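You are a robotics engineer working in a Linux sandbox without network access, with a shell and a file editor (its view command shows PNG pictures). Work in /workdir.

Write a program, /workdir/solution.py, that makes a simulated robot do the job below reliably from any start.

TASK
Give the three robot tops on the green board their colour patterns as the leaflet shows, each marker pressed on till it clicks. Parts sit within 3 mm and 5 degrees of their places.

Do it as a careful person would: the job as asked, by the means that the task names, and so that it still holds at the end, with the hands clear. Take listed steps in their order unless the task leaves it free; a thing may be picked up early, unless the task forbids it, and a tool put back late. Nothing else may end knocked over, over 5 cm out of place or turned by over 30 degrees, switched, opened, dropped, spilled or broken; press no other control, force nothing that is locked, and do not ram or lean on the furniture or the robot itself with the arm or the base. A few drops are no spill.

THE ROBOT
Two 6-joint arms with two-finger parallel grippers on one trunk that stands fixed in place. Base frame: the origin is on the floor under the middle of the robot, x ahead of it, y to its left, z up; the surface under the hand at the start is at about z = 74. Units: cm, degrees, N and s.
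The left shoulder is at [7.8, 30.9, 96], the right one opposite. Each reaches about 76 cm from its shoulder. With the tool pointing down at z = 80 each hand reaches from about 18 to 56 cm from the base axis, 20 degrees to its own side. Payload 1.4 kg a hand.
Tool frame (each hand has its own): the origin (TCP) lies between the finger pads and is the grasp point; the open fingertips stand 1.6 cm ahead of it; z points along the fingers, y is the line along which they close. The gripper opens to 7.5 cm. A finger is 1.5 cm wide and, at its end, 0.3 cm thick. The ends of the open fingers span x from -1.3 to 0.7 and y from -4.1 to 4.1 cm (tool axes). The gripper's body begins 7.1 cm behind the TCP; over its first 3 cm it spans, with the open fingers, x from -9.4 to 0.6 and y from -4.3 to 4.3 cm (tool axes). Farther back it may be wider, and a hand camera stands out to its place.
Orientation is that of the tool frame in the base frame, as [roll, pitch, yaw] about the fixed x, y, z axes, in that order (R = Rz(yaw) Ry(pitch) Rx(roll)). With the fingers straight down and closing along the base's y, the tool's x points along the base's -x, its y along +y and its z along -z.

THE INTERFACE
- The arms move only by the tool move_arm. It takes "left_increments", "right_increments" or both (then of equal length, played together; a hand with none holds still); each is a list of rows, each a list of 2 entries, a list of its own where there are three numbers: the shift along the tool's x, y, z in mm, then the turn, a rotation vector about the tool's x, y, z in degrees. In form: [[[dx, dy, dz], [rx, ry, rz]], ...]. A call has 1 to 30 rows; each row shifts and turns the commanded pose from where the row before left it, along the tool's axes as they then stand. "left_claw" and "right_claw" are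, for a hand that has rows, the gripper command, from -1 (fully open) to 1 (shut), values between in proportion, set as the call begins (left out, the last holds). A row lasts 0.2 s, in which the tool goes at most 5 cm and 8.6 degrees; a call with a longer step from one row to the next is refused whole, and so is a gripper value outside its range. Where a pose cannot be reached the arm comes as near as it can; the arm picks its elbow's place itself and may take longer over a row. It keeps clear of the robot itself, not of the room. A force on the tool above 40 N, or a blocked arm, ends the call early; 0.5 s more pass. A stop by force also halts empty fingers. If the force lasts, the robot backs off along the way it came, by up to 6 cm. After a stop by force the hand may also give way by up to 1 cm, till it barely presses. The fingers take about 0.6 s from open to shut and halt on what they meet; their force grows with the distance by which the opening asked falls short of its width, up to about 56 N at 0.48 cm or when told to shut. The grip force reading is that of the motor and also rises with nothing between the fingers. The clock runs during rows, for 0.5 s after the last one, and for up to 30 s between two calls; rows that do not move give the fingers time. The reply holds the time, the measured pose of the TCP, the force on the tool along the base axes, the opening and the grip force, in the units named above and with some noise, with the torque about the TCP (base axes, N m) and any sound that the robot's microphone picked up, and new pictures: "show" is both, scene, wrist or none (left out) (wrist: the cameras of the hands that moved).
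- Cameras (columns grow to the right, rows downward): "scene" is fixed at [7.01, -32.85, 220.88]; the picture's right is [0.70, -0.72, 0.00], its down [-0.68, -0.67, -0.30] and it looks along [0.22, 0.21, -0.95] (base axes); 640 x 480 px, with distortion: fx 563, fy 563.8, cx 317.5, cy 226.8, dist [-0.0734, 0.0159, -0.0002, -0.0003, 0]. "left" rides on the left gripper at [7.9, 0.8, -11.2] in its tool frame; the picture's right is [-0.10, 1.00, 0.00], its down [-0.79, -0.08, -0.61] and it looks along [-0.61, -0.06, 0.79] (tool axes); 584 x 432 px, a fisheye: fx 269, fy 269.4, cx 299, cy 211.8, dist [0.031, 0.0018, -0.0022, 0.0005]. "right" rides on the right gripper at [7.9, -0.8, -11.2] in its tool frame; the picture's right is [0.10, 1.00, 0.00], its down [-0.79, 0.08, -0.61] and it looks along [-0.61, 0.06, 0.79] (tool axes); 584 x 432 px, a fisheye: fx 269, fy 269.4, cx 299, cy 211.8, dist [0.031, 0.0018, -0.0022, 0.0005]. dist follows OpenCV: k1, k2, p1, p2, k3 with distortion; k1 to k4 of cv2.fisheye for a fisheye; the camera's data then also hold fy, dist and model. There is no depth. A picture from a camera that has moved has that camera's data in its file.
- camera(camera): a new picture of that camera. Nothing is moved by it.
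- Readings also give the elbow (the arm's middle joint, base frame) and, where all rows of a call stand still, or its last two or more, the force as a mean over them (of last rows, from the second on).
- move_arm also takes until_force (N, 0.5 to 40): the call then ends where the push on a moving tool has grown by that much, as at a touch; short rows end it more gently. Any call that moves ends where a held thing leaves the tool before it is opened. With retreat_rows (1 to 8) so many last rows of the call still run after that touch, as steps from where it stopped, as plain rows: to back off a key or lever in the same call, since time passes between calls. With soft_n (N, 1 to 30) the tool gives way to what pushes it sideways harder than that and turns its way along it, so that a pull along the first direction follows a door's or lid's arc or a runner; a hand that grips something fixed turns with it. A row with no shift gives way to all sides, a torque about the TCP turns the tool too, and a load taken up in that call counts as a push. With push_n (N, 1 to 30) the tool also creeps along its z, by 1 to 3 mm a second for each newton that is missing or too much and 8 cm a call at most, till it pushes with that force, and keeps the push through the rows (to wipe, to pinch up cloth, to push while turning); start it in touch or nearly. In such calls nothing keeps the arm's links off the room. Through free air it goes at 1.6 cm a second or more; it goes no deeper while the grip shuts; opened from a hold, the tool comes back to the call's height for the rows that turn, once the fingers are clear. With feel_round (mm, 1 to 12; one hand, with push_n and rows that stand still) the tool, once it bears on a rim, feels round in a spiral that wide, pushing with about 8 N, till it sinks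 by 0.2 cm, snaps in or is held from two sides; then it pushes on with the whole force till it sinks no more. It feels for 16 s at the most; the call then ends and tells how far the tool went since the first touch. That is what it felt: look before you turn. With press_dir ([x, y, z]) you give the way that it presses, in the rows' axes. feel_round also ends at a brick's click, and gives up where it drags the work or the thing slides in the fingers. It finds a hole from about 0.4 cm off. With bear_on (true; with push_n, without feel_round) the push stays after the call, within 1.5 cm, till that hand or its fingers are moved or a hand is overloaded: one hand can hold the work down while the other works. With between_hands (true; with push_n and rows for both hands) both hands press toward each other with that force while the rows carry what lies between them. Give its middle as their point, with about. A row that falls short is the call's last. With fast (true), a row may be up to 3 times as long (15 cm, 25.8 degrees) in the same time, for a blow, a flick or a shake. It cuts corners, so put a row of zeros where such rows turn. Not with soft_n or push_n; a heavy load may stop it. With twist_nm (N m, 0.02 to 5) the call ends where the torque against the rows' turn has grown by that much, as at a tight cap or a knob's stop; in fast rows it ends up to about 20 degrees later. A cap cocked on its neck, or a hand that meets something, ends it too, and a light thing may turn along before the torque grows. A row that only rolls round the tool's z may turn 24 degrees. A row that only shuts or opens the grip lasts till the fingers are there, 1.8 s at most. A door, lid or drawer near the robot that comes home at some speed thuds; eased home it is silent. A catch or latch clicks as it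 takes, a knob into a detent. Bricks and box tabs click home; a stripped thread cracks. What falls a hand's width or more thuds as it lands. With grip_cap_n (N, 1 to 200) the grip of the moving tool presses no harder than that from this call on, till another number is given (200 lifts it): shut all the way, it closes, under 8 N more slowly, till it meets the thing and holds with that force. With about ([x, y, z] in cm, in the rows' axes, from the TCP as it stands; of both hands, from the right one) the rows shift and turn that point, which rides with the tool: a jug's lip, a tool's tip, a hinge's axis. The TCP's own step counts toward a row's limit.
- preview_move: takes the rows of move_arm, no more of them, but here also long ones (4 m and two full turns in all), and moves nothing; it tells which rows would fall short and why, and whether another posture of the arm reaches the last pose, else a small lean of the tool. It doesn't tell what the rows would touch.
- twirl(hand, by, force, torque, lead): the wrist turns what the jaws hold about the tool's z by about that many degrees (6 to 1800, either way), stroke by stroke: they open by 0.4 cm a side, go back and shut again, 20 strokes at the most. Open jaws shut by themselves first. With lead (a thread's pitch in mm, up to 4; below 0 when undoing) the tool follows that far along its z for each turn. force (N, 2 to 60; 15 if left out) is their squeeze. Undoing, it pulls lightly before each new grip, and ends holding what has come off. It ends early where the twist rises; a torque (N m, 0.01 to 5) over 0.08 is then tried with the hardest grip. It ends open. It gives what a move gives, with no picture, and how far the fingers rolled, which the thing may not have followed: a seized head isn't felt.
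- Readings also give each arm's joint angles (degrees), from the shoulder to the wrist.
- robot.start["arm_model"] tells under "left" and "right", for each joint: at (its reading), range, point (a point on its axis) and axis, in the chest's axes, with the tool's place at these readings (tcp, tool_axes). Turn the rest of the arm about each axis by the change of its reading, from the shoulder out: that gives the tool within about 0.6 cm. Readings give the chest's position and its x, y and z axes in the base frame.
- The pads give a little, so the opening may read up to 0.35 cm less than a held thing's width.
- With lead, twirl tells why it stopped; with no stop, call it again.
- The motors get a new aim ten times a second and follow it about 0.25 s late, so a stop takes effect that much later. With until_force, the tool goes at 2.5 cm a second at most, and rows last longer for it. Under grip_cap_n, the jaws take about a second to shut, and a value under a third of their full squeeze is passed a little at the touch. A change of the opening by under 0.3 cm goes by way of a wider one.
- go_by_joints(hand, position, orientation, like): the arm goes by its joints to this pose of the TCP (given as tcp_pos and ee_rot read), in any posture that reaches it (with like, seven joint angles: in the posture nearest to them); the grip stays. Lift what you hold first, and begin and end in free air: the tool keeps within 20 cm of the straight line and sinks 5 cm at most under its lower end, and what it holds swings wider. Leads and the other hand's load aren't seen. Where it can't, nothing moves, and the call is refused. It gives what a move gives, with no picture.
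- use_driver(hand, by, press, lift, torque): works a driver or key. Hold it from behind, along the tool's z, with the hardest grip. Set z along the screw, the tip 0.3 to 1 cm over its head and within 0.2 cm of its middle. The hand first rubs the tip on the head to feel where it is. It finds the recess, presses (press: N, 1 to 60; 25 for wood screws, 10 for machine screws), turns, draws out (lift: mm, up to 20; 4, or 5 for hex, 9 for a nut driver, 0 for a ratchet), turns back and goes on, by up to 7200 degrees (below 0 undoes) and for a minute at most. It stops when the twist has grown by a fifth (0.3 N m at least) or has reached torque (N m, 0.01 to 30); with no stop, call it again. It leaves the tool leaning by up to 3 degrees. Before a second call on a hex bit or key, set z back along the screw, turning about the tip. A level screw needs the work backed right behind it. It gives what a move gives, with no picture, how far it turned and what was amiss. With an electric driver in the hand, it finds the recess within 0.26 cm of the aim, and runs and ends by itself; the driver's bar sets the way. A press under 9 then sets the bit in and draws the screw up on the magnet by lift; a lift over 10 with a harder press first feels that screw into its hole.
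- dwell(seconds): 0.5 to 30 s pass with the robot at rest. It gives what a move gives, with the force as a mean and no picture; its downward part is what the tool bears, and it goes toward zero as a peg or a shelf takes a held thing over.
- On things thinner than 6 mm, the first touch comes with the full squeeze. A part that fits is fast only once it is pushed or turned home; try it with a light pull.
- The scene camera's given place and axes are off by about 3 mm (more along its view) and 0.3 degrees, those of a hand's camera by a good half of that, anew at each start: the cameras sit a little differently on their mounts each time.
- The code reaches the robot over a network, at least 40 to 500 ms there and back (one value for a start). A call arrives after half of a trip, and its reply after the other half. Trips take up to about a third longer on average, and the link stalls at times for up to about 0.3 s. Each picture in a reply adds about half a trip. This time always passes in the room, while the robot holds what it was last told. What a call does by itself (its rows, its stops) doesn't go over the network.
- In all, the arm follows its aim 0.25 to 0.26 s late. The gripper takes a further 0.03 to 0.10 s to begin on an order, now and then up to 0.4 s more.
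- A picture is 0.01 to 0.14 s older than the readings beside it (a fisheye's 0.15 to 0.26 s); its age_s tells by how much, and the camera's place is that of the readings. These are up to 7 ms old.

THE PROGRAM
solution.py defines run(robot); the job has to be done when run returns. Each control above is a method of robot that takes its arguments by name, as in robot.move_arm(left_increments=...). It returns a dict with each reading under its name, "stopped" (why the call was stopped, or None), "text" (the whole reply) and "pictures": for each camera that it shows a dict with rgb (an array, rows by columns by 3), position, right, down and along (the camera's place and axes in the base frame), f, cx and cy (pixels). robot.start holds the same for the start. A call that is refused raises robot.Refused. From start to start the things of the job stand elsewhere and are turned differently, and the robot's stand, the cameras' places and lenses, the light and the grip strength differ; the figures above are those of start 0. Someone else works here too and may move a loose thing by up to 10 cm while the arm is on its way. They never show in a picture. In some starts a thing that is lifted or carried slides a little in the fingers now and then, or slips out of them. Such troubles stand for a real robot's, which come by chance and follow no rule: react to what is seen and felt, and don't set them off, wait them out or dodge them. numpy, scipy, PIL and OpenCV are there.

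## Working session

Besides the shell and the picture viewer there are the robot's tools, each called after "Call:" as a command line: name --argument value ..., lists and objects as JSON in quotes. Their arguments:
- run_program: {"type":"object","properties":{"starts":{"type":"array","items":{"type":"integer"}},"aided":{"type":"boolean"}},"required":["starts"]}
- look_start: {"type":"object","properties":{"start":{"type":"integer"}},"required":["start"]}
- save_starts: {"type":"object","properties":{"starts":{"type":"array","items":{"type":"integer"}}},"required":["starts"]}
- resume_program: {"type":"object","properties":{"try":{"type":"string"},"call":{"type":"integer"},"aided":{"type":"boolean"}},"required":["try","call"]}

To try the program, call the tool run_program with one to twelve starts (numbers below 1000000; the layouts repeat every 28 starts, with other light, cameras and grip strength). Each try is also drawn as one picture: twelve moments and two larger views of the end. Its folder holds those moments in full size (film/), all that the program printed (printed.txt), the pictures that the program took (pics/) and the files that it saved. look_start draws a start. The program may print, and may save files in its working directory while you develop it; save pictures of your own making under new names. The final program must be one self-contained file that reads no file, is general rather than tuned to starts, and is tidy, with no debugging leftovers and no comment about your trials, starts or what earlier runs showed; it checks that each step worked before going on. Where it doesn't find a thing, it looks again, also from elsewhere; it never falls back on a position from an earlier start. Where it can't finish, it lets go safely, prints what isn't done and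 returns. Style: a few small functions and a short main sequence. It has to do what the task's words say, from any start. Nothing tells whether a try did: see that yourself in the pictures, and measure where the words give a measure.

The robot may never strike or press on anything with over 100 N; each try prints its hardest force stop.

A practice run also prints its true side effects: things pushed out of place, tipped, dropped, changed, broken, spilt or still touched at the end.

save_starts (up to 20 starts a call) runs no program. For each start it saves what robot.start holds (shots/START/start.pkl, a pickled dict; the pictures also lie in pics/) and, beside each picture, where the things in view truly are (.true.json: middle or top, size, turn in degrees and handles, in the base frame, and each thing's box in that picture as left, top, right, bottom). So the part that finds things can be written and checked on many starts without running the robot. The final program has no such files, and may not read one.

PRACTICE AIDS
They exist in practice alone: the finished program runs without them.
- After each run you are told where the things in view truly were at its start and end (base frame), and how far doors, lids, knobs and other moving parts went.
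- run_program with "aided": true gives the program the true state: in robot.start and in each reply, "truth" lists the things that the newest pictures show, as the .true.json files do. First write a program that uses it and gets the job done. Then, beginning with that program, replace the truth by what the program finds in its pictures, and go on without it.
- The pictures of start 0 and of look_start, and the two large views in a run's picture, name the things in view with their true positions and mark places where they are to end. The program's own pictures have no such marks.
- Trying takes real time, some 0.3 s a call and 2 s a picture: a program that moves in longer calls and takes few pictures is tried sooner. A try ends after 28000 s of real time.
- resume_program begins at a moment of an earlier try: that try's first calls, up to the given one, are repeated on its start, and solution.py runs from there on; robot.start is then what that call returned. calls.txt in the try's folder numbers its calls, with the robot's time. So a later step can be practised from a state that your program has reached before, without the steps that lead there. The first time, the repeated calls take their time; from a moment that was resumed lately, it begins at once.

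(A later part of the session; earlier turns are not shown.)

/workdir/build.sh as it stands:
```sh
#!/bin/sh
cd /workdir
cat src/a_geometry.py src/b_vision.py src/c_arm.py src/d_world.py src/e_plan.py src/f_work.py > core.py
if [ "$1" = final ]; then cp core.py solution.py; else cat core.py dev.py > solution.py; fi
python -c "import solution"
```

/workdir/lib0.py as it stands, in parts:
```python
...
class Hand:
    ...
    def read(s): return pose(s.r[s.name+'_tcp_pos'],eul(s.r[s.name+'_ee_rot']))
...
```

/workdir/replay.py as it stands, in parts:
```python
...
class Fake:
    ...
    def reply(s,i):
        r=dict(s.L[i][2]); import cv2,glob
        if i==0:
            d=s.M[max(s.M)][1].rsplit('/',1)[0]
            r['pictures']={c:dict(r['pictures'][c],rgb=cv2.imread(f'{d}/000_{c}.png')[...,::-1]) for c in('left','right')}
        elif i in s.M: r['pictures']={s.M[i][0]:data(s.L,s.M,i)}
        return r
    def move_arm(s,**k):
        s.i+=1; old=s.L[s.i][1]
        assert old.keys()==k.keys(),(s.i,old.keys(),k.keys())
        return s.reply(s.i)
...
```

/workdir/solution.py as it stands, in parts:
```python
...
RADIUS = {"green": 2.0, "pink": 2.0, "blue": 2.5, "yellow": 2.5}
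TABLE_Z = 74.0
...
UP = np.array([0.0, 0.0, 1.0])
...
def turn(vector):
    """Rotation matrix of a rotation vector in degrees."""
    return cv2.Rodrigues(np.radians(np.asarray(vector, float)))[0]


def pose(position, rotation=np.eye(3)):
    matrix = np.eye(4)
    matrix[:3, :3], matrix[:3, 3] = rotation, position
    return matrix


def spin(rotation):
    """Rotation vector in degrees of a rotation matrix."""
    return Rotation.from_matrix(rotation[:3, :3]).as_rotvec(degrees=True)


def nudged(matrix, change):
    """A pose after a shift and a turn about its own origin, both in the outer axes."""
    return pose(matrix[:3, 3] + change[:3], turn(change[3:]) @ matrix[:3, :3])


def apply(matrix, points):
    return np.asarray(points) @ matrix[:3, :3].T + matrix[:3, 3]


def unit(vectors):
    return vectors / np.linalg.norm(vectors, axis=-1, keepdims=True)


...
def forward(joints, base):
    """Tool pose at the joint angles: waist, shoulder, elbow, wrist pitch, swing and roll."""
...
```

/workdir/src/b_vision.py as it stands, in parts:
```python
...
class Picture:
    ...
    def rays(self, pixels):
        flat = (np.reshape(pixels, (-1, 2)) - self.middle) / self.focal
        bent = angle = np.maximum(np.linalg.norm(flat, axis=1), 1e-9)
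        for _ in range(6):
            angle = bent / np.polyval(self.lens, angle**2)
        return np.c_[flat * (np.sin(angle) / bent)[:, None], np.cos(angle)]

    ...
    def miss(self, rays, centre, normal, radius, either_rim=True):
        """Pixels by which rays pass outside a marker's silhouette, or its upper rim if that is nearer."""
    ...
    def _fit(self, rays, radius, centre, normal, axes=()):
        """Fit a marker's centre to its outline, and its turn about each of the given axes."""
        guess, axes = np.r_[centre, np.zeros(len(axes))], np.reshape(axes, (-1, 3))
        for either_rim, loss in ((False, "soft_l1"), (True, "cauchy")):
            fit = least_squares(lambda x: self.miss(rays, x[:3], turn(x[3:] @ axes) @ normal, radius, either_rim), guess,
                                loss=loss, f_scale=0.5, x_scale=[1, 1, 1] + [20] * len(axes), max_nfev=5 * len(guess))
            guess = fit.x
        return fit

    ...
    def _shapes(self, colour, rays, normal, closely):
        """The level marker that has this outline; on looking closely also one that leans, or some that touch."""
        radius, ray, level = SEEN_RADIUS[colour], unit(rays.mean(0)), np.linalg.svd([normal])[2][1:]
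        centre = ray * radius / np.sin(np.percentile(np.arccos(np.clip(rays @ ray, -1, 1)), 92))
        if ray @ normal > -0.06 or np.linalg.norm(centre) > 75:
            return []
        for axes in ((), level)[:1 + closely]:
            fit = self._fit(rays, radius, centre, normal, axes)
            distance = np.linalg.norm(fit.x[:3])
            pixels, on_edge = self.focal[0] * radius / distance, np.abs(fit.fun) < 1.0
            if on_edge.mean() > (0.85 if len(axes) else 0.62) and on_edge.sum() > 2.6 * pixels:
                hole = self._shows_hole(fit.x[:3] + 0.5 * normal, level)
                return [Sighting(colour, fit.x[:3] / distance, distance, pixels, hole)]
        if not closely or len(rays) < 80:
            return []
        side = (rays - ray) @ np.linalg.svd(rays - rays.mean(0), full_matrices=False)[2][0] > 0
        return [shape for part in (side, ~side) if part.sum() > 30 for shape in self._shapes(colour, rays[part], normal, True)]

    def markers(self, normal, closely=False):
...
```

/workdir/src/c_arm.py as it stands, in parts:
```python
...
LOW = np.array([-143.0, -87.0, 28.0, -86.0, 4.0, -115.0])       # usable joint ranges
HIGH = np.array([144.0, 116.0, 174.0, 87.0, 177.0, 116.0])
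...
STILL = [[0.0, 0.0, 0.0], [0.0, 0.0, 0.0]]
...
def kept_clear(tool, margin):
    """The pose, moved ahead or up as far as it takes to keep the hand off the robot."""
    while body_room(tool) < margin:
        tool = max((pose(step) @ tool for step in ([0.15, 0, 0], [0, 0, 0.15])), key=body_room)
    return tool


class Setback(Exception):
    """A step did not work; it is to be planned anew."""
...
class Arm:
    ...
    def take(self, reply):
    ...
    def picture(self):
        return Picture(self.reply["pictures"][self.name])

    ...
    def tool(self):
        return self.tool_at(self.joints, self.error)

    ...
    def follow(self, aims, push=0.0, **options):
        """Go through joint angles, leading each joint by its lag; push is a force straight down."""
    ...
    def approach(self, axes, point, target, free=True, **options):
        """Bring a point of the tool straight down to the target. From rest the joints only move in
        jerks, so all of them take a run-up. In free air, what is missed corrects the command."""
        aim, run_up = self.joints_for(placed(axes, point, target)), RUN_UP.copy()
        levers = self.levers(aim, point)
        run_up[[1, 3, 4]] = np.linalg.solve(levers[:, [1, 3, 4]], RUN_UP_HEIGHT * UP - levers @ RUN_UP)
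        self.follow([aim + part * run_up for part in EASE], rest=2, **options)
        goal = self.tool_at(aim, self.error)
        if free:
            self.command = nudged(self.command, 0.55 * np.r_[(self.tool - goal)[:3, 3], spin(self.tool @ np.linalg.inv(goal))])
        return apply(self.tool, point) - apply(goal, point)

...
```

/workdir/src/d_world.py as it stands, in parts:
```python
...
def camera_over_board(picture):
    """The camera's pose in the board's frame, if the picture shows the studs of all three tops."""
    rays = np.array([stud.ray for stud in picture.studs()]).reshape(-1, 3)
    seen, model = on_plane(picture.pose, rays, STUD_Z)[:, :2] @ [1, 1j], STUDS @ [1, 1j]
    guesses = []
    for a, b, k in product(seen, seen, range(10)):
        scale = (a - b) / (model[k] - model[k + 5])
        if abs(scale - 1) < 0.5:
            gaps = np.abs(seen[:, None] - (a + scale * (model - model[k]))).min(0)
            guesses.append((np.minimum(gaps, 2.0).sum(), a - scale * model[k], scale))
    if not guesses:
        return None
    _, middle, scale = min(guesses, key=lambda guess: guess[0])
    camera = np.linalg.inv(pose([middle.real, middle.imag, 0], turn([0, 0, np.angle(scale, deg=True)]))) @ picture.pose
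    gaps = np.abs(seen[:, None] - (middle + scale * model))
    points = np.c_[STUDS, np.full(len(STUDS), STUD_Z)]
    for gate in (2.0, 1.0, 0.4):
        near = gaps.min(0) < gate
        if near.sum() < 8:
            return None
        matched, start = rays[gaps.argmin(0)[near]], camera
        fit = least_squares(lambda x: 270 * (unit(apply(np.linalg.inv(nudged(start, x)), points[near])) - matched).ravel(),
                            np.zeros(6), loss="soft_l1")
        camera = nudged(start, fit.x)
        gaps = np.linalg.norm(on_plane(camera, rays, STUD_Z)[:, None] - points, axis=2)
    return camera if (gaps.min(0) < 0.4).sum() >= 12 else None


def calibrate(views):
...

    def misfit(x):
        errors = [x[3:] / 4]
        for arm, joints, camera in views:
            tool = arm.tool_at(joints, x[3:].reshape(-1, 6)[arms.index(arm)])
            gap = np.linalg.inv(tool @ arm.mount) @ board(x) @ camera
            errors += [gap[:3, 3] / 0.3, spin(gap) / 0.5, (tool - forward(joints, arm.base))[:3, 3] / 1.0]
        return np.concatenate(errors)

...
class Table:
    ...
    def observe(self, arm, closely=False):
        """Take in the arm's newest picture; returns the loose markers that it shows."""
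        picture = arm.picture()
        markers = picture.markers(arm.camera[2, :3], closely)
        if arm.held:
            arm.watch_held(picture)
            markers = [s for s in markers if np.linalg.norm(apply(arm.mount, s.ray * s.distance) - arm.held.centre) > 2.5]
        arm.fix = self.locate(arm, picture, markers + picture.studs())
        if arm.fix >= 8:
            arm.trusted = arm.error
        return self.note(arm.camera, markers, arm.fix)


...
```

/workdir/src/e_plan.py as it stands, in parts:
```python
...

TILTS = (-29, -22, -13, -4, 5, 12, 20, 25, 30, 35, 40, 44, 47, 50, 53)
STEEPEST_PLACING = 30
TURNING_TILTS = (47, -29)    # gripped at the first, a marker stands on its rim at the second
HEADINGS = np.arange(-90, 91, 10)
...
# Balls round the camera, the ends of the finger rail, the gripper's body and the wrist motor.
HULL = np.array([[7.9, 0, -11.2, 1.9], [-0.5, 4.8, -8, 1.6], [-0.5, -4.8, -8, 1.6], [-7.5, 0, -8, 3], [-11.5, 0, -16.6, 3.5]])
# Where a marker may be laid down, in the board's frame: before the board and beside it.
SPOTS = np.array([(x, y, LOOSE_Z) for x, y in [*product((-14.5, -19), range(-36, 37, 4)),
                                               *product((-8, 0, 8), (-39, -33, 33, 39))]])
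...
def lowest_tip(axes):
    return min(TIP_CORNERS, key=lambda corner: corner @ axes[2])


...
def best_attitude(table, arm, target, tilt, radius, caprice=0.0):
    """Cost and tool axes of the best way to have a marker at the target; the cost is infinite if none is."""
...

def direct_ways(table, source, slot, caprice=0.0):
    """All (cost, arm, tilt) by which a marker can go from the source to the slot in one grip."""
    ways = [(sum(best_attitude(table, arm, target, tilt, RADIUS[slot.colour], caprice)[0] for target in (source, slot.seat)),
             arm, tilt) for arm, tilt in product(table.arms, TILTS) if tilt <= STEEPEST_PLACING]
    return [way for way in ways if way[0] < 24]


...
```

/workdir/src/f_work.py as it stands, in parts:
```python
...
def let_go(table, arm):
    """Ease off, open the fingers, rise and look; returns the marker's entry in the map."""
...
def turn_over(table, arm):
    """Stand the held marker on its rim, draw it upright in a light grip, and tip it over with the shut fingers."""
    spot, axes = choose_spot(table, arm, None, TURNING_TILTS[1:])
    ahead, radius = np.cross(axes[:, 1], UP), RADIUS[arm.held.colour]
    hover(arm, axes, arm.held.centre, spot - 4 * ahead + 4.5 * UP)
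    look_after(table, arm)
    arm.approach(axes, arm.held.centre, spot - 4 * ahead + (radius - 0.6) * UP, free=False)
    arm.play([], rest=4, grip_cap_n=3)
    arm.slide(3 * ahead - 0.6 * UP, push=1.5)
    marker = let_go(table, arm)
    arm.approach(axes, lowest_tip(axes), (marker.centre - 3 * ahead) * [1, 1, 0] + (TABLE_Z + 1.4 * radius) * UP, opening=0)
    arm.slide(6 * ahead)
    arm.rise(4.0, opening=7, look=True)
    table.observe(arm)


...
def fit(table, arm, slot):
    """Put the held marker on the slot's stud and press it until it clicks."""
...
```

```bash
cd /workdir && awk 'length>120{print FILENAME":"FNR": "length}' src/*.py; sed -n '/def play/,/def follow/p' src/c_arm.py; python -m pyflakes core.py 2>&1 | head
```

```text
src/b_vision.py:98: 121
src/b_vision.py:126: 127
src/c_arm.py:156: 127
src/d_world.py:60: 123
src/d_world.py:205: 122
src/e_plan.py:12: 126
src/e_plan.py:78: 125
src/e_plan.py:101: 121
src/e_plan.py:104: 125
src/f_work.py:123: 124
    def play(self, path, opening=None, rest=0, look=False, **options):
        """Command a list of joint angles, a row for each (more where the step is too long)."""
        rows, self.parked = [], False
        for joints in path:
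            goal, parts = kept_clear(forward(np.clip(joints, LOW, HIGH), self.base), 0.5), 2
            while parts > 1:
                step = np.linalg.inv(self.command) @ goal
                parts = int(max(np.linalg.norm(step[:3, 3]) / 4.8, np.linalg.norm(spin(step)) / 8.3)) + 1
                shift, rotation = np.round(10 * step[:3, 3] / parts, 1), np.round(spin(step) / parts, 2)
                rows.append([shift.tolist(), rotation.tolist()])
                self.command = self.command @ pose(shift / 10, turn(rotation))
        rows += [STILL] * max(rest, 3 * look)
        if opening is not None:
            options[self.name + "_claw"] = float(np.clip(1 - opening / 3.75, -1, 1))
        for first in range(0, len(rows), 30):
            if look and first + 30 >= len(rows):
                options["show"] = "wrist"
            self.take(self.robot.move_arm(**{self.name + "_increments": rows[first:first + 30]}, **options))
            if self.reply["stopped"]:
                self.other.take(self.reply)
                self.command, self.other.command = self.reading, self.other.reading
                raise Setback(self.reply["stopped"])
            if "out of reach" in self.reply["text"]:
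                self.command = self.reading
                raise Setback(f"the {self.name} arm fell short")

    def follow(self, aims, push=0.0, **options):
python3.13: No module named pyflakes
```

```bash
cd /workdir && cp -r src old/src_027 && python - <<'E'
def sub(f,a,b):
    s=open(f).read(); assert s.count(a)==1,(f,a,s.count(a)); open(f,'w').write(s.replace(a,b))
f='src/c_arm.py'
s=open(f).read()
old=s[s.index('    def play('):s.index('    def follow(')]
new='''    def rows_to(self, joints):
        """The row, or rows where the step is long, that take the commanded pose to the joint angles."""
        goal, parts, rows = kept_clear(forward(np.clip(joints, LOW, HIGH), self.base), 0.5), 2, []
        while parts > 1:
            step = np.linalg.inv(self.command) @ goal
            parts = int(max(np.linalg.norm(step[:3, 3]) / 4.8, np.linalg.norm(spin(step)) / 8.3)) + 1
            shift, rotation = np.round(10 * step[:3, 3] / parts, 1), np.round(spin(step) / parts, 2)
            rows.append([shift.tolist(), rotation.tolist()])
            self.command = self.command @ pose(shift / 10, turn(rotation))
        return rows

    def send(self, rows, **options):
        """One call to the robot; it is a setback if the rows are not played out."""
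        try:
            self.take(self.robot.move_arm(**{self.name + "_increments": rows}, **options))
        except self.robot.Refused as refusal:
            self.command = self.reading
            raise Setback(refusal)
        if self.reply["stopped"]:
            self.other.take(self.reply)
            self.command, self.other.command = self.reading, self.other.reading
            raise Setback(self.reply["stopped"])
        if "out of reach" in self.reply["text"]:
            self.command = self.reading
            raise Setback(f"the {self.name} arm fell short")

    def play(self, path, opening=None, rest=0, look=False, **options):
        """Command a list of joint angles and a finger opening; then rest for some rows, or take a picture."""
        self.parked = False
        rows = [row for joints in path for row in self.rows_to(joints)] + [STILL] * max(rest, 3 * look)
        if opening is not None:
            options[self.name + "_claw"] = float(np.clip(1 - opening / 3.75, -1, 1))
        for first in range(0, len(rows), 30):
            if look and first + 30 >= len(rows):
                options["show"] = "wrist"
            self.send(rows[first:first + 30], **options)

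'''
open(f,'w').write(s.replace(old,new))
sub(f,"""            self.command = nudged(self.command, 0.55 * np.r_[(self.tool - goal)[:3, 3], spin(self.tool @ np.linalg.inv(goal))])
""","""            missed = np.r_[(self.tool - goal)[:3, 3], spin(self.tool @ np.linalg.inv(goal))]
            self.command = nudged(self.command, 0.55 * missed)
""")
f='src/b_vision.py'
sub(f,"""            fit = least_squares(lambda x: self.miss(rays, x[:3], turn(x[3:] @ axes) @ normal, radius, either_rim), guess,
                                loss=loss, f_scale=0.5, x_scale=[1, 1, 1] + [20] * len(axes), max_nfev=5 * len(guess))
""","""            fit = least_squares(lambda x: self.miss(rays, x[:3], turn(x[3:] @ axes) @ normal, radius, either_rim),
                                guess, loss=loss, f_scale=0.5, x_scale=[1, 1, 1] + [20] * len(axes),
                                max_nfev=5 * len(guess))
""")
sub(f,"""        return [shape for part in (side, ~side) if part.sum() > 30 for shape in self._shapes(colour, rays[part], normal, True)]
""","""        halves = [rays[part] for part in (side, ~side) if part.sum() > 30]
        return [shape for half in halves for shape in self._shapes(colour, half, normal, closely)]
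""")
f='src/d_world.py'
sub(f,"""        fit = least_squares(lambda x: 270 * (unit(apply(np.linalg.inv(nudged(start, x)), points[near])) - matched).ravel(),
                            np.zeros(6), loss="soft_l1")
        camera = nudged(start, fit.x)
""","""
        def misfit(x):
            return 270 * (unit(apply(np.linalg.inv(nudged(start, x)), points[near])) - matched).ravel()

        camera = nudged(start, least_squares(misfit, np.zeros(6), loss="soft_l1").x)
""")
sub(f,"""            markers = [s for s in markers if np.linalg.norm(apply(arm.mount, s.ray * s.distance) - arm.held.centre) > 2.5]
""","""            in_hand = apply(np.linalg.inv(arm.mount), arm.held.centre)
            markers = [s for s in markers if np.linalg.norm(s.ray * s.distance - in_hand) > 2.5]
""")
f='src/e_plan.py'
sub(f,"""HULL = np.array([[7.9, 0, -11.2, 1.9], [-0.5, 4.8, -8, 1.6], [-0.5, -4.8, -8, 1.6], [-7.5, 0, -8, 3], [-11.5, 0, -16.6, 3.5]])""",
"""HULL = np.array([[7.9, 0, -11.2, 1.9], [-0.5, 4.8, -8, 1.6], [-0.5, -4.8, -8, 1.6], [-7.5, 0, -8, 3],
                 [-11.5, 0, -16.6, 3.5]])""")
s=open(f).read()
old=s[s.index('def direct_ways('):]
new='''def ways_at(table, targets, colour, tilts, caprice=0.0):
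    """All (cost, arm, tilt) of having a marker at each of the targets in one and the same grip."""
    return [(sum(best_attitude(table, arm, target, tilt, RADIUS[colour], caprice)[0] for target in targets), arm, tilt)
            for arm, tilt in product(table.arms, tilts)]


def direct_ways(table, source, slot, caprice=0.0):
    """The good ways by which a marker can go from the source to the slot."""
    return [way for way in ways_at(table, (source, slot.seat), slot.colour, PLACING_TILTS, caprice) if way[0] < 24]


def choose_grip(table, marker, slot, caprice):
    """The arm (None if neither can) and tilt to take a marker with, and whether it can go straight to the slot."""
    direct = direct_ways(table, marker.centre, slot, caprice) if slot and not marker.flipped else []
    ways = direct or ways_at(table, [marker.centre], marker.colour, TILTS, caprice)
    to_turn = slot is not None and marker.flipped
    cost, arm, tilt = min(ways, key=lambda way: way[0] - 50 * (to_turn and way[2] == TURNING_TILTS[0]))
    return arm if cost < np.inf else None, tilt, bool(direct)


def choose_spot(table, arm, slot, tilts=None):
    """A free place on the table for the held marker, handy for the slot, and the tool axes there."""
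    radius, ways = RADIUS[arm.held.colour], []
    level = min(TILTS, key=lambda tilt: abs(tilt - arm.held.tilt))
    tilts = tilts or [tilt for tilt in PLACING_TILTS if abs(tilt - level) <= 25]
    for spot in apply(table.board, SPOTS):
        if any(np.linalg.norm(marker.centre - spot) < radius + RADIUS[marker.colour] + 1.5 for marker in table.loose):
            continue
        cost, axes = min(((cost + abs(tilt - level) / 5, axes) for tilt in tilts
                          for cost, axes in [best_attitude(table, arm, spot, tilt, radius)]), key=lambda way: way[0])
        if cost < np.inf:
            onward = [way[0] for way in direct_ways(table, spot, slot)] if slot else [0]
            cost += min(onward, default=40 + abs(spot[1]) / 2) + np.linalg.norm(spot - arm.tool[:3, 3]) / 20
            ways.append((cost, spot, axes))
    if not ways:
        raise Setback("there is no free place on the table")
    return min(ways, key=lambda way: way[0])[1:]
'''
open(f,'w').write(s.replace(old,new))
sub(f,"""TILTS = (-29, -22, -13, -4, 5, 12, 20, 25, 30, 35, 40, 44, 47, 50, 53)
STEEPEST_PLACING = 30
""","""PLACING_TILTS = (-29, -22, -13, -4, 5, 12, 20, 25, 30)
TILTS = PLACING_TILTS + (35, 40, 44, 47, 50, 53)
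""")
f='src/f_work.py'
sub(f,"""    marker = let_go(table, arm)
    arm.approach(axes, lowest_tip(axes), (marker.centre - 3 * ahead) * [1, 1, 0] + (TABLE_Z + 1.4 * radius) * UP, opening=0)
""","""    behind = let_go(table, arm).centre - 3 * ahead
    arm.approach(axes, lowest_tip(axes), np.r_[behind[:2], TABLE_Z + 1.4 * radius], opening=0)
""")
E
./build.sh final; awk 'length>120{print FNR": "length}' solution.py; wc -l solution.py; sed -n '/^# -* handling a marker/,$p' solution.py
```

```text
1102 solution.py
# ---------------------------------------------------------------- handling a marker

def hover(arm, axes, point, target, **options):
    """Travel until a point of the tool is at a target in free air, and take a picture there.
    Where the robot's stand would hide the target, the hand stays farther ahead."""
    target = target + [max(STAND[0] + 1.5 - (placed(axes, point, target) @ arm.mount)[0, 3], 0), 0, 0]
    arm.travel(placed(axes, point, target + RUN_UP_HEIGHT * UP), **options)
    arm.approach(axes, point, target, look=True)


def check_grip(arm):
    if not 1.3 * RADIUS[arm.held.colour] < arm.width < 2 * RADIUS[arm.held.colour] + 0.35:
        arm.held = None
        raise Setback("the marker is not between the fingers")


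def look_after(table, arm):
    """Make sure that the fingers still hold their marker, and take in the newest picture."""
    check_grip(arm)
    table.observe(arm)


def look_at(table, arm, marker):
    """Make sure that the newest picture shows the marker about where it was thought to be."""
    planned = marker.centre
    if marker not in table.observe(arm) and marker not in table.observe(arm, closely=True):
        table.loose.remove(marker)
        raise Setback(f"a {marker.colour} marker is not where it was")
    if np.linalg.norm(marker.centre - planned) > 1.5:
        raise Setback(f"a {marker.colour} marker lies elsewhere than planned")


def feel_ground(arm, axes, point, target):
    """Touch the ground lightly with the open fingertips; returns how far above its expected level it is."""
    expected, unloaded = apply(placed(axes, point, target), lowest_tip(axes))[2] - TIP_GAP, arm.lift
    for depth in (0.8, 1.2, 1.6):
        if arm.approach(axes, point, target - depth * UP, free=False)[2] > 0.35 or arm.lift > unloaded + 3.5:
            break
    return apply(arm.tool, lowest_tip(axes))[2] - expected


def pick(table, arm, marker, tilt, caprice):
    """Come down round a loose marker and grip it with the fingertips just clear of the ground."""
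    radius, point = RADIUS[marker.colour], grip_point(tilt)
    axes = best_attitude(table, arm, marker.centre, tilt, radius, caprice)[1]
    hover(arm, axes, point, marker.centre + 3.0 * UP, opening=2 * radius + 1.8, grip_cap_n=200)
    look_at(table, arm, marker)
    arm.steady(axes, point, marker.centre + 1.6 * UP, within=0.25)
    ground = feel_ground(arm, axes, point, marker.centre)
    if ground > 0.85:
        raise Setback(f"the fingers met something beside a {marker.colour} marker")
    arm.steady(axes, point, marker.centre + ground * UP, within=[0.3, 0.3, 0.12])
    table.loose.remove(marker)
    arm.held = Held(marker.colour, apply(np.linalg.inv(arm.tool), marker.centre) * [1, 0, 1], arm.tool[2, :3])
    arm.play([], opening=0, rest=6)
    check_grip(arm)


def draw_near(table, marker):
    """Hook the shut fingertips behind a marker that is too far to be gripped, and slide it nearer.
    The hand reaches farthest on its side, where the camera is not in the way."""
    arm = min(table.arms, key=lambda arm: np.linalg.norm(marker.centre - arm.base))
    out = (marker.centre - arm.base) * [1, 1, 0]
    if np.linalg.norm(out) < 60:
        raise Setback(f"there is no room to grip a {marker.colour} marker")
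    out, bearing, tip = unit(out), np.degrees(np.arctan2(out[1], out[0])), np.array([0, 0, 1.6])
    axes = attitude(bearing, 59) @ turn([0, 0, 90 if marker.centre[1] < table.board[1, 3] else -90])
    park(arm.other)
    hover(arm, attitude(bearing, 35), tip, marker.centre - 10 * out + 7 * UP, opening=0)
    look_at(table, arm, marker)
    upright = arm.joints
    arm.follow(np.linspace(upright, arm.joints_for(placed(axes, tip, marker.centre - 2 * out + 6 * UP)), 14))
    try:
        arm.approach(axes, tip, marker.centre + 3 * UP, look=True)
        table.observe(arm)
        behind = marker.centre + (RADIUS[marker.colour] + 0.7) * out + 1.5 * axes[:, 0]
        arm.approach(axes, tip, behind + 0.2 * UP, free=False)
        arm.slide(-8 * out, push=5)
    finally:
        arm.rise(6.0)
        arm.follow(np.linspace(arm.joints, upright, 14), look=True)
    table.observe(arm)


def let_go(table, arm):
    """Ease off, open the fingers, rise and look; returns the marker's entry in the map."""
    marker = Marker(arm.held.colour, apply(arm.tool, arm.held.centre), 1.0)
    arm.follow([arm.joints], rest=1)
    arm.held = None
    table.loose.append(marker)
    arm.play([], opening=2 * RADIUS[marker.colour] + 1.4, rest=3)
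    arm.rise(4.0, look=True)
    table.observe(arm)
    return marker


def set_down(table, arm, slot):
    """Lay the held marker on a free place of the table."""
    spot, axes = choose_spot(table, arm, slot)
    hover(arm, axes, arm.held.centre, spot + 3.5 * UP)
    look_after(table, arm)
    radius = RADIUS[arm.held.colour]
    if any(np.linalg.norm(marker.centre - spot) < radius + RADIUS[marker.colour] + 0.5 for marker in table.loose):
        raise Setback("the chosen place is taken")
    rim = radius * np.linalg.norm((axes @ arm.held.normal)[:2])
    tips = (arm.held.centre - lowest_tip(axes)) @ axes[2] - 0.5
    arm.approach(axes, arm.held.centre, spot + (max(rim, tips) - 0.1) * UP, free=False)
    let_go(table, arm)


def turn_over(table, arm):
    """Stand the held marker on its rim, draw it upright in a light grip, and tip it over with the shut fingers."""
    spot, axes = choose_spot(table, arm, None, TURNING_TILTS[1:])
    ahead, radius = np.cross(axes[:, 1], UP), RADIUS[arm.held.colour]
    hover(arm, axes, arm.held.centre, spot - 4 * ahead + 4.5 * UP)
    look_after(table, arm)
    arm.approach(axes, arm.held.centre, spot - 4 * ahead + (radius - 0.6) * UP, free=False)
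    arm.play([], rest=4, grip_cap_n=3)
    arm.slide(3 * ahead - 0.6 * UP, push=1.5)
    behind = let_go(table, arm).centre - 3 * ahead
    arm.approach(axes, lowest_tip(axes), np.r_[behind[:2], TABLE_Z + 1.4 * radius], opening=0)
    arm.slide(6 * ahead)
    arm.rise(4.0, opening=7, look=True)
    table.observe(arm)


def press(table, arm, slot):
    """Push the held marker down, harder while it looks to be over the stud; returns its offset from home."""
    for force in (6, 11, 17):
        arm.follow([arm.joints], push=force, rest=3, look=True)
        look_after(table, arm)
        off = apply(arm.tool, arm.held.centre) - slot.seat
        if arm.clicked or (np.abs(off) > [0.3, 0.3, 0.5]).any():
            break
    return off


def seat(table, arm, slot, axes):
    """Lower the held marker on the stud and press; where it stands on the stud's tip, aim anew."""
    drift = np.zeros(3)
    for trial in range(8):
        axes = attitude(np.degrees(np.arctan2(-axes[0, 1], axes[1, 1])), arm.held.tilt)
        aim = slot.seat + (CHANCE.normal(0, 0.03 * max(trial - 2, 0), 3) - drift) * [1, 1, 0]
        arm.steady(axes, arm.held.centre, aim + 1.3 * UP, within=[0.12, 0.12, 0.3])
        drift += 0.5 * (arm.approach(axes, arm.held.centre, aim + 0.3 * UP, free=False) - drift)
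        off = press(table, arm, slot)
        if arm.clicked:
            return arm.held_rests_at(SEATED_Z, 0.5)
        if np.abs(off).max() < 0.3:
            return None
        if (np.abs(off) < [0.6, 0.6, 1.1]).all() and off[2] > 0.45:
            arm.held_rests_at(PERCHED_Z, 0.4)
    raise Setback(f"the hole was not found at the {slot.name}")


def press_from_above(arm, slot, axes):
    """Press a marker that has dropped onto its stud with the shut fingertips."""
    arm.approach(axes, lowest_tip(axes), slot.seat + 2.5 * UP, opening=0)
    arm.approach(axes, lowest_tip(axes), slot.seat + 0.2 * UP, free=False)
    for force in (7, 13, 19):
        if not arm.clicked:
            arm.follow([arm.joints], push=force, rest=3)
    arm.rise(4.0)


def fit(table, arm, slot):
    """Put the held marker on the slot's stud and press it until it clicks."""
    axes = best_attitude(table, arm, slot.seat, arm.held.tilt, RADIUS[slot.colour])[1]
    if axes is None:
        raise Setback(f"the {slot.name} is out of reach in this grip")
    hover(arm, axes, arm.held.centre, slot.seat + 2.2 * UP)
    look_after(table, arm)
    if arm.fix < 2:
        raise Setback("the studs are not seen")
    arm.clicked = False
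    seat(table, arm, slot, axes)
    marker = let_go(table, arm)
    if not arm.clicked and np.linalg.norm(marker.centre - slot.seat) < 0.6:
        press_from_above(arm, slot, axes)
    if not arm.clicked:
        raise Setback(f"no click was heard at the {slot.name}")
    slot.filled = True
    table.loose.remove(marker)


# ---------------------------------------------------------------- the job

def work_on(table, slot, caprice):
    """Take one step towards filling the slot: clear the board, look for a marker, or move one."""
    for arm in table.arms:
        if arm.held:
            check_grip(arm)
            return set_down(table, arm, slot if arm.held.colour == slot.colour else None)
    if any(table.missing(colour) > 0 for colour in RADIUS):
        search(table)
    strays = [marker for marker in table.loose if table.off_board(marker.centre) < 0 and marker.tries < 4]
    markers = strays or [marker for marker in table.loose if marker.colour == slot.colour]
    if not markers:
        raise Setback(f"no {slot.colour} marker is found")
    marker = max(markers, key=lambda marker: marker.centre[1] - 100 * (marker.tries // 2))
    marker.tries += 1
    arm, tilt, direct = choose_grip(table, marker, None if strays else slot, caprice)
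    if arm is None:
        return draw_near(table, marker)
    park(arm.other)
    pick(table, arm, marker, tilt, caprice)
    if marker.flipped and tilt == TURNING_TILTS[0]:
        turn_over(table, arm)
    elif direct and not marker.flipped and marker.centre[2] < LOOSE_Z + 0.5:
        fit(table, arm, slot)


def fill(table, slot):
    for step in range(24):
        if not slot.filled:
            with attempt():
                work_on(table, slot, caprice=np.clip(2 * step - 2, 0, 8))


def withdraw(table, arms):
    """Lay down what is still held and take both hands away."""
    for _, arm in product(range(3), arms):
        with attempt():
            if arm.held:
                set_down(table, arm, None)
            park(arm)


def run(robot):
    arms = [Arm(robot, "left"), Arm(robot, "right")]
    arms[0].other, arms[1].other = arms[::-1]
    table = find_board(arms)
    if table is None:
        print("Not done: the board was not found, so no marker is fitted.")
        return
    for slot in table.slots:
        fill(table, slot)
    withdraw(table, arms)
    for slot in table.slots:
        if not slot.filled:
            print(f"Not done: the {slot.colour} marker at the {slot.name}.")
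```

```bash
cd /workdir && ./build.sh final && wc -l solution.py && python -c "import solution" && sed -n 1,330p solution.py
```

```text
1102 solution.py
"""Press the colour markers onto the three robot tops, as the leaflet shows.

Each wrist picture is matched against the studs and markers, which gives the arm's true
pose. All aiming is done in that measured pose. Units: cm, degrees, N.
"""
import re
from contextlib import contextmanager
from dataclasses import dataclass
from itertools import product

import cv2
import numpy as np
from scipy.ndimage import map_coordinates
from scipy.optimize import least_squares
from scipy.spatial.transform import Rotation

# The leaflet's steps in their order, each as: centre, far left, far right, near left, near right.
PATTERNS = {
    "left": ("blue", "green", "pink", "pink", "green"),
    "middle": ("yellow", "pink", "green", "green", "green"),
    "right": ("blue", "pink", "pink", "green", "pink"),
}
# Studs in the board's frame (x away from the robot, y to the left), in the same order.
STUDS = np.array([(x, y + top) for top in (18.3, 0.0, -18.3) for x, y in
                  ((0, 0), (5.477, 3.5), (5.477, -3.5), (-3.5, 5.477), (-3.5, -5.477))])
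BOARD_HALF = np.array([10.0, 28.0])
RADIUS = {"green": 2.0, "pink": 2.0, "blue": 2.5, "yellow": 2.5}
TABLE_Z = 74.0
LOOSE_Z = TABLE_Z + 0.5      # middle of a marker that lies on the table
STUD_Z = TABLE_Z + 2.22      # middle of a stud
SEATED_Z = TABLE_Z + 2.4     # middle of a marker that is home
PERCHED_Z = TABLE_Z + 3.0    # middle of a marker that stands on the tip of a stud
UP = np.array([0.0, 0.0, 1.0])


# ---------------------------------------------------------------- geometry

def turn(vector):
    """Rotation matrix of a rotation vector in degrees."""
    return cv2.Rodrigues(np.radians(np.asarray(vector, float)))[0]


def pose(position, rotation=np.eye(3)):
    matrix = np.eye(4)
    matrix[:3, :3], matrix[:3, 3] = rotation, position
    return matrix


def spin(rotation):
    """Rotation vector in degrees of a rotation matrix."""
    return Rotation.from_matrix(rotation[:3, :3]).as_rotvec(degrees=True)


def nudged(matrix, change):
    """A pose after a shift and a turn about its own origin, both in the outer axes."""
    return pose(matrix[:3, 3] + change[:3], turn(change[3:]) @ matrix[:3, :3])


def apply(matrix, points):
    return np.asarray(points) @ matrix[:3, :3].T + matrix[:3, 3]


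def unit(vectors):
    return vectors / np.linalg.norm(vectors, axis=-1, keepdims=True)


def attitude(yaw, tilt):
    """Tool axes with a level closing line; the fingers lean by tilt towards the heading yaw."""
    return turn([0, 0, yaw]) @ turn([0, -tilt, 0]) @ np.diag([-1.0, 1.0, -1.0])


def placed(axes, point, target):
    """The tool pose that brings a point of the tool to the target."""
    return pose(target - axes @ point, axes)


def forward(joints, base):
    """Tool pose at the joint angles: waist, shoulder, elbow, wrist pitch, swing and roll."""
    waist, shoulder, elbow, pitch, swing, roll = joints
    return (pose(base, turn([0, 0, waist])) @ pose([2, 0, 0], turn([0, shoulder, 0]))
            @ pose([0, 0, 26.4], turn([0, elbow - 90, 0])) @ pose([24.5, 0, 6], turn([0, pitch, 0]))
            @ pose([7.4, 0, 0], turn([0, 0, swing - 90]) @ turn([roll, 0, 0]))
            @ pose([16.63, 0, -4.4], turn([0, 90, 0])))


def inverse(tool, base, spare=0.01):
    """Joint angles for a tool pose; towards one that is too far the arm is stretched but for spare."""
    wrist = apply(tool, [-4.4, 0, -16.63]) - base
    waist = np.degrees(np.arctan2(wrist[1], wrist[0]))
    wrist, x, z = np.array([wrist, tool[:3, 0], tool[:3, 2]]) @ turn([0, 0, waist])
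    dip = np.arctan2(-z[2], z[0])
    out, high = wrist[0] - 2 - 7.4 * np.cos(dip), wrist[2] + 7.4 * np.sin(dip)
    upper, fore = 26.4, np.hypot(24.5, 6)
    span = np.clip(np.hypot(out, high), 2.0, upper + fore - spare)
    shoulder = np.arctan2(out, high) - np.arccos((span**2 + upper**2 - fore**2) / (2 * span * upper))
    elbow = np.arccos((span**2 - upper**2 - fore**2) / (2 * upper * fore)) + np.arctan2(6, 24.5)
    unrolled = np.array([-np.sin(dip), 0, -np.cos(dip)])
    roll = np.arctan2(np.cross(unrolled, x) @ z, unrolled @ x)
    rest = [shoulder, elbow, dip + np.pi / 2 - shoulder - elbow, np.arccos(np.clip(-z[1], -1, 1)), roll]
    return np.r_[waist, np.degrees(rest)]


# ---------------------------------------------------------------- pictures

HUES = {"green": (100, 150, 0.0), "pink": (310, 350, 0.58),
        "blue": (212, 245, 0.52), "yellow": (34, 65, 0.85)}       # hue range, least saturation
CONTRAST = {"green": (-1, 1, -1), "pink": (1, -1.6, 1), "blue": (-0.5, -0.5, 1), "yellow": (0.3, 0.7, -1.3)}
SEEN_RADIUS = {"green": 1.955, "pink": 1.975, "blue": 2.47, "yellow": 2.475}      # the rims are rounded and shaded


@dataclass
class Sighting:
    """A stud or a marker in the camera's frame; the distance is judged from its size."""
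    kind: str
    ray: np.ndarray
    distance: float
    pixels: float        # apparent radius
    hole: bool = False   # a marker that shows its hole is upside down

    @property
    def error(self):
        return self.distance * (0.008 + 0.35 / self.pixels)


class Picture:
    """A fisheye picture of a wrist camera and what is found in it."""

    def __init__(self, data):
        self.rgb = data["rgb"].astype(np.float32)
        self.focal = np.array([data["f"], data["fy"]])
        self.middle = np.array([data["cx"], data["cy"]])
        self.lens = [*data["dist"][::-1], 1.0]
        axes = np.c_[data["right"], data["down"], data["along"]]
        self.pose = pose(data["position"], Rotation.from_matrix(axes).as_matrix())
        self.outlines = {colour: self._outlines(colour, mask) for colour, mask in self._masks().items()}

    def rays(self, pixels):
        flat = (np.reshape(pixels, (-1, 2)) - self.middle) / self.focal
        bent = angle = np.maximum(np.linalg.norm(flat, axis=1), 1e-9)
        for _ in range(6):
            angle = bent / np.polyval(self.lens, angle**2)
        return np.c_[flat * (np.sin(angle) / bent)[:, None], np.cos(angle)]

    def project(self, points):
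        off = np.maximum(np.hypot(points[:, 0], points[:, 1]), 1e-9)
        angle = np.arctan2(off, points[:, 2])
        return points[:, :2] * (angle * np.polyval(self.lens, angle**2) / off)[:, None] * self.focal + self.middle

    def _masks(self):
        smooth = cv2.GaussianBlur(self.rgb, (0, 0), 0.8)
        hue, saturation, value = cv2.split(cv2.cvtColor(smooth, cv2.COLOR_RGB2HSV))
        masks = {colour: (hue > low) & (hue < high) & (saturation > least) & (value > 28)
                 for colour, (low, high, least) in HUES.items()}
        masks["green"] &= smooth[..., 1] > 1.68 * (smooth[..., 0] + smooth[..., 2]) + 1   # purer than the board
        return {colour: cv2.morphologyEx(mask.astype(np.uint8), cv2.MORPH_OPEN, np.ones((3, 3)))
                for colour, mask in masks.items()}

    def _outlines(self, colour, mask):
        """Rays through the sub-pixel edge of each patch of a colour."""
        score = cv2.GaussianBlur(self.rgb @ np.float32(CONTRAST[colour]), (0, 0), 0.6)
        steps, found = np.arange(-3, 4.01, 0.25), []
        for contour in cv2.findContours(mask, cv2.RETR_EXTERNAL, cv2.CHAIN_APPROX_NONE)[0]:
            if cv2.contourArea(contour) < 30:
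                continue
            points = contour[:, 0].astype(float)
            along = np.roll(points, -2, 0) - np.roll(points, 2, 0)
            normal = unit(np.c_[-along[:, 1], along[:, 0]] + 1e-6)
            probe = points[:, None] + steps[:, None] * normal[:, None]
            profile = map_coordinates(score, [probe[..., 1], probe[..., 0]], order=1, mode="nearest")
            drop = profile[:, :-4] - profile[:, 4:]
            weight = np.clip(drop - 0.5 * drop.max(1, keepdims=True), 0, None) + 1e-6
            edge = points + normal * (weight @ steps[2:-2] / weight.sum(1) + 0.2)[:, None]
            keep = (points > 2).all(1) & (points < np.array(mask.shape[::-1]) - 3).all(1) & (drop.max(1) > 4)
            if keep.sum() >= max(16, 0.5 * len(keep)):
                found.append(self.rays(edge[keep]))
        return found

    def miss(self, rays, centre, normal, radius, either_rim=True):
        """Pixels by which rays pass outside a marker's silhouette, or its upper rim if that is nearer."""
        sink = np.minimum(rays @ normal, -0.03)
        flat, middle = rays - np.outer(rays @ normal, normal), centre - (centre @ normal) * normal
        top, bottom = (centre @ normal + 0.5) / sink, (centre @ normal - 0.5) / sink

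        def gap(reach):
            aside = flat * reach[:, None] - middle
            size = np.maximum(np.linalg.norm(aside, axis=1), 1e-9)
            slant = np.hypot(1, (aside * rays).sum(1) / size / sink)
            return self.focal[0] * (size - radius) / slant / np.abs(reach)

        outer = gap(np.clip(flat @ middle / np.maximum((flat**2).sum(1), 1e-9), top, bottom))
        upper = gap(top) if either_rim else outer
        return np.where(np.abs(outer) < np.abs(upper), outer, upper)

    def _fit(self, rays, radius, centre, normal, axes=()):
        """Fit a marker's centre to its outline, and its turn about each of the given axes."""
        guess, axes = np.r_[centre, np.zeros(len(axes))], np.reshape(axes, (-1, 3))
        for either_rim, loss in ((False, "soft_l1"), (True, "cauchy")):
            fit = least_squares(lambda x: self.miss(rays, x[:3], turn(x[3:] @ axes) @ normal, radius, either_rim),
                                guess, loss=loss, f_scale=0.5, x_scale=[1, 1, 1] + [20] * len(axes),
                                max_nfev=5 * len(guess))
            guess = fit.x
        return fit

    def _shows_hole(self, top, level):
        """Whether the middle of a marker's upper face is darker than all round it."""
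        circle = np.c_[np.cos(np.arange(44)), np.sin(np.arange(44))] @ level
        inner, outer = (map_coordinates(self.rgb.max(2), self.project(top + size * circle).T[::-1], order=1)
                        for size in (0.3, 1.2))
        return 0.1 * outer.min() < np.percentile(inner, 30) < 0.7 * outer.min()

    def _shapes(self, colour, rays, normal, closely):
        """The level marker that has this outline; on looking closely also one that leans, or some that touch."""
        radius, ray, level = SEEN_RADIUS[colour], unit(rays.mean(0)), np.linalg.svd([normal])[2][1:]
        centre = ray * radius / np.sin(np.percentile(np.arccos(np.clip(rays @ ray, -1, 1)), 92))
        if ray @ normal > -0.06 or np.linalg.norm(centre) > 75:
            return []
        for axes in ((), level)[:1 + closely]:
            fit = self._fit(rays, radius, centre, normal, axes)
            distance = np.linalg.norm(fit.x[:3])
            pixels, on_edge = self.focal[0] * radius / distance, np.abs(fit.fun) < 1.0
            if on_edge.mean() > (0.85 if len(axes) else 0.62) and on_edge.sum() > 2.6 * pixels:
                hole = self._shows_hole(fit.x[:3] + 0.5 * normal, level)
                return [Sighting(colour, fit.x[:3] / distance, distance, pixels, hole)]
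        if not closely or len(rays) < 80:
            return []
        side = (rays - ray) @ np.linalg.svd(rays - rays.mean(0), full_matrices=False)[2][0] > 0
        halves = [rays[part] for part in (side, ~side) if part.sum() > 30]
        return [shape for half in halves for shape in self._shapes(colour, half, normal, closely)]

    def markers(self, normal, closely=False):
        """The markers in the picture; normal is the way up."""
        return [shape for colour, outlines in self.outlines.items() for rays in outlines
                for shape in self._shapes(colour, rays, normal, closely)]

    def track(self, colour, centre, normal, axis):
        """Centre of a marker near the given one and its turn about axis, if plain; None if it isn't there."""
        radius, rays = SEEN_RADIUS[colour], np.vstack([np.zeros((0, 3))] + self.outlines[colour])
        rays = rays[rays @ unit(centre) > np.cos(1.7 * radius / np.linalg.norm(centre))]
        if len(rays) < 60:
            return None
        level, turned = (self._fit(rays, radius, centre, normal, axes) for axes in ((), [axis]))
        fit = turned if turned.cost < 0.8 * level.cost - 8 else level
        return (fit.x[:3], fit.x[3:].sum()) if (np.abs(fit.fun) < 1.0).sum() > 90 else None

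    def studs(self):
        """Small white spots on black."""
        grey, least, most = self.rgb.mean(2), self.rgb.min(2), self.rgb.max(2)
        ground = cv2.morphologyEx(cv2.GaussianBlur(grey, (0, 0), 1), cv2.MORPH_OPEN, np.ones((37, 37)))
        white = (least > 1.6 * ground + 22) & (least > 0.55 * most)
        _, labels, stats, _ = cv2.connectedComponentsWithStats(white.astype(np.uint8))
        found = []
        for label, (x, y, w, h, area) in enumerate(stats):
            inside = min(x, y, grey.shape[1] - x - w, grey.shape[0] - y - h) >= 5
            if not (inside and 5 <= area <= 900 and area > 0.5 * w * h and max(w, h) < 1.9 * min(w, h)):
                continue
            window = np.s_[y - 5:y + h + 5, x - 5:x + w + 5]
            away = cv2.distanceTransform((labels[window] != label).astype(np.uint8), cv2.DIST_L2, 3)
            ring, patch = (away > 2.5) & (away < 4.5), grey[window]
            top, base = np.percentile(patch[away == 0], 80), np.median(patch[ring])
            if base > 0.33 * top or np.percentile(most[window][ring], 70) > 0.55 * top:
                continue
            weight = np.clip(2.5 * (patch - base) / (top - base) - 0.4, 0, 1) * (away < 2.5)
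            centre = (np.mgrid[window][::-1] * weight).sum((1, 2)) / weight.sum()
            pixels = np.sqrt(weight.sum() / np.pi)
            found.append(Sighting("stud", self.rays(centre)[0], self.focal[0] * 0.57 / pixels, pixels))
        return found


# ---------------------------------------------------------------- the arm

LOW = np.array([-143.0, -87.0, 28.0, -86.0, 4.0, -115.0])       # usable joint ranges
HIGH = np.array([144.0, 116.0, 174.0, 87.0, 177.0, 116.0])
SPARE_REACH = 0.55                                              # a straighter elbow is not steerable
LAG = np.array([0.28, 0.55, 0.85, 0.8, 0.5, 0.5])               # by which friction holds a joint back
LAG_PER_CM = np.array([0, 0.016, 0, 0, 0, 0])                   # and more with the arm's reach
GIVE = np.array([0.3, 0.3, 0.3, 0.6, 0.6, 0.6])                 # scale from a joint's load to its yield
RUN_UP = np.array([-1.0, 0, 2.0, 0, 0, 1.5])                    # of waist, elbow and roll; the rest follows
RUN_UP_HEIGHT = 2.5
EASE = (1, 1, 0.66, 0.38, 0.18, 0.06, 0)
CARRY_Z = TABLE_Z + 8.0
STILL = [[0.0, 0.0, 0.0], [0.0, 0.0, 0.0]]
STAND = np.array([15.4, 42.7, 86.0])                            # how far the robot's stand reaches in x, y and z
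# Balls round camera, gripper body, finger rail and fingers, which the robot keeps off itself.
GUARD = np.array([(x, side * y, z, radius) for side, (x, y, z, radius) in product((1, -1), (
    (8.6, 0.9, -12.85, 2.5), (-7.4, 2.25, -7.0, 4.7), (0.0, 4.8, -5.7, 2.1), (-0.5, 3.2, -0.7, 2.2)))])


def body_room(tool):
    """Least distance of the hand from the robot's stand and the feet of the arms."""
    x, y, z = apply(tool, GUARD[:, :3]).T
    over = np.c_[x, np.abs(y), z] - STAND
    stand = np.where(over.max(1) > 0, np.linalg.norm(np.maximum(over, 0), axis=1), over.max(1))
    return (np.minimum(stand, np.hypot(x - 6.9, np.abs(y) - 30) - 4.2) - GUARD[:, 3]).min()


def kept_clear(tool, margin):
    """The pose, moved ahead or up as far as it takes to keep the hand off the robot."""
    while body_room(tool) < margin:
        tool = max((pose(step) @ tool for step in ([0.15, 0, 0], [0, 0, 0.15])), key=body_room)
    return tool


class Setback(Exception):
    """A step did not work; it is to be planned anew."""


@contextmanager
def attempt():
    try:
        yield
    except Setback as setback:
        print(f"Setback: {setback}.")


@dataclass
class Held:
    """The marker between the fingers, in the tool's frame."""
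    colour: str
    centre: np.ndarray
    normal: np.ndarray

    @property
    def tilt(self):
        """The tilt of the tool at which the marker is level."""
        return np.degrees(np.arctan2(-self.normal[0], -self.normal[2]))


class Arm:
    """One arm, steered by its joints. Its true pose differs from its readings by an error (a shift
    of the whole arm and a turn of the three wrist joints) that the pictures tell."""
```

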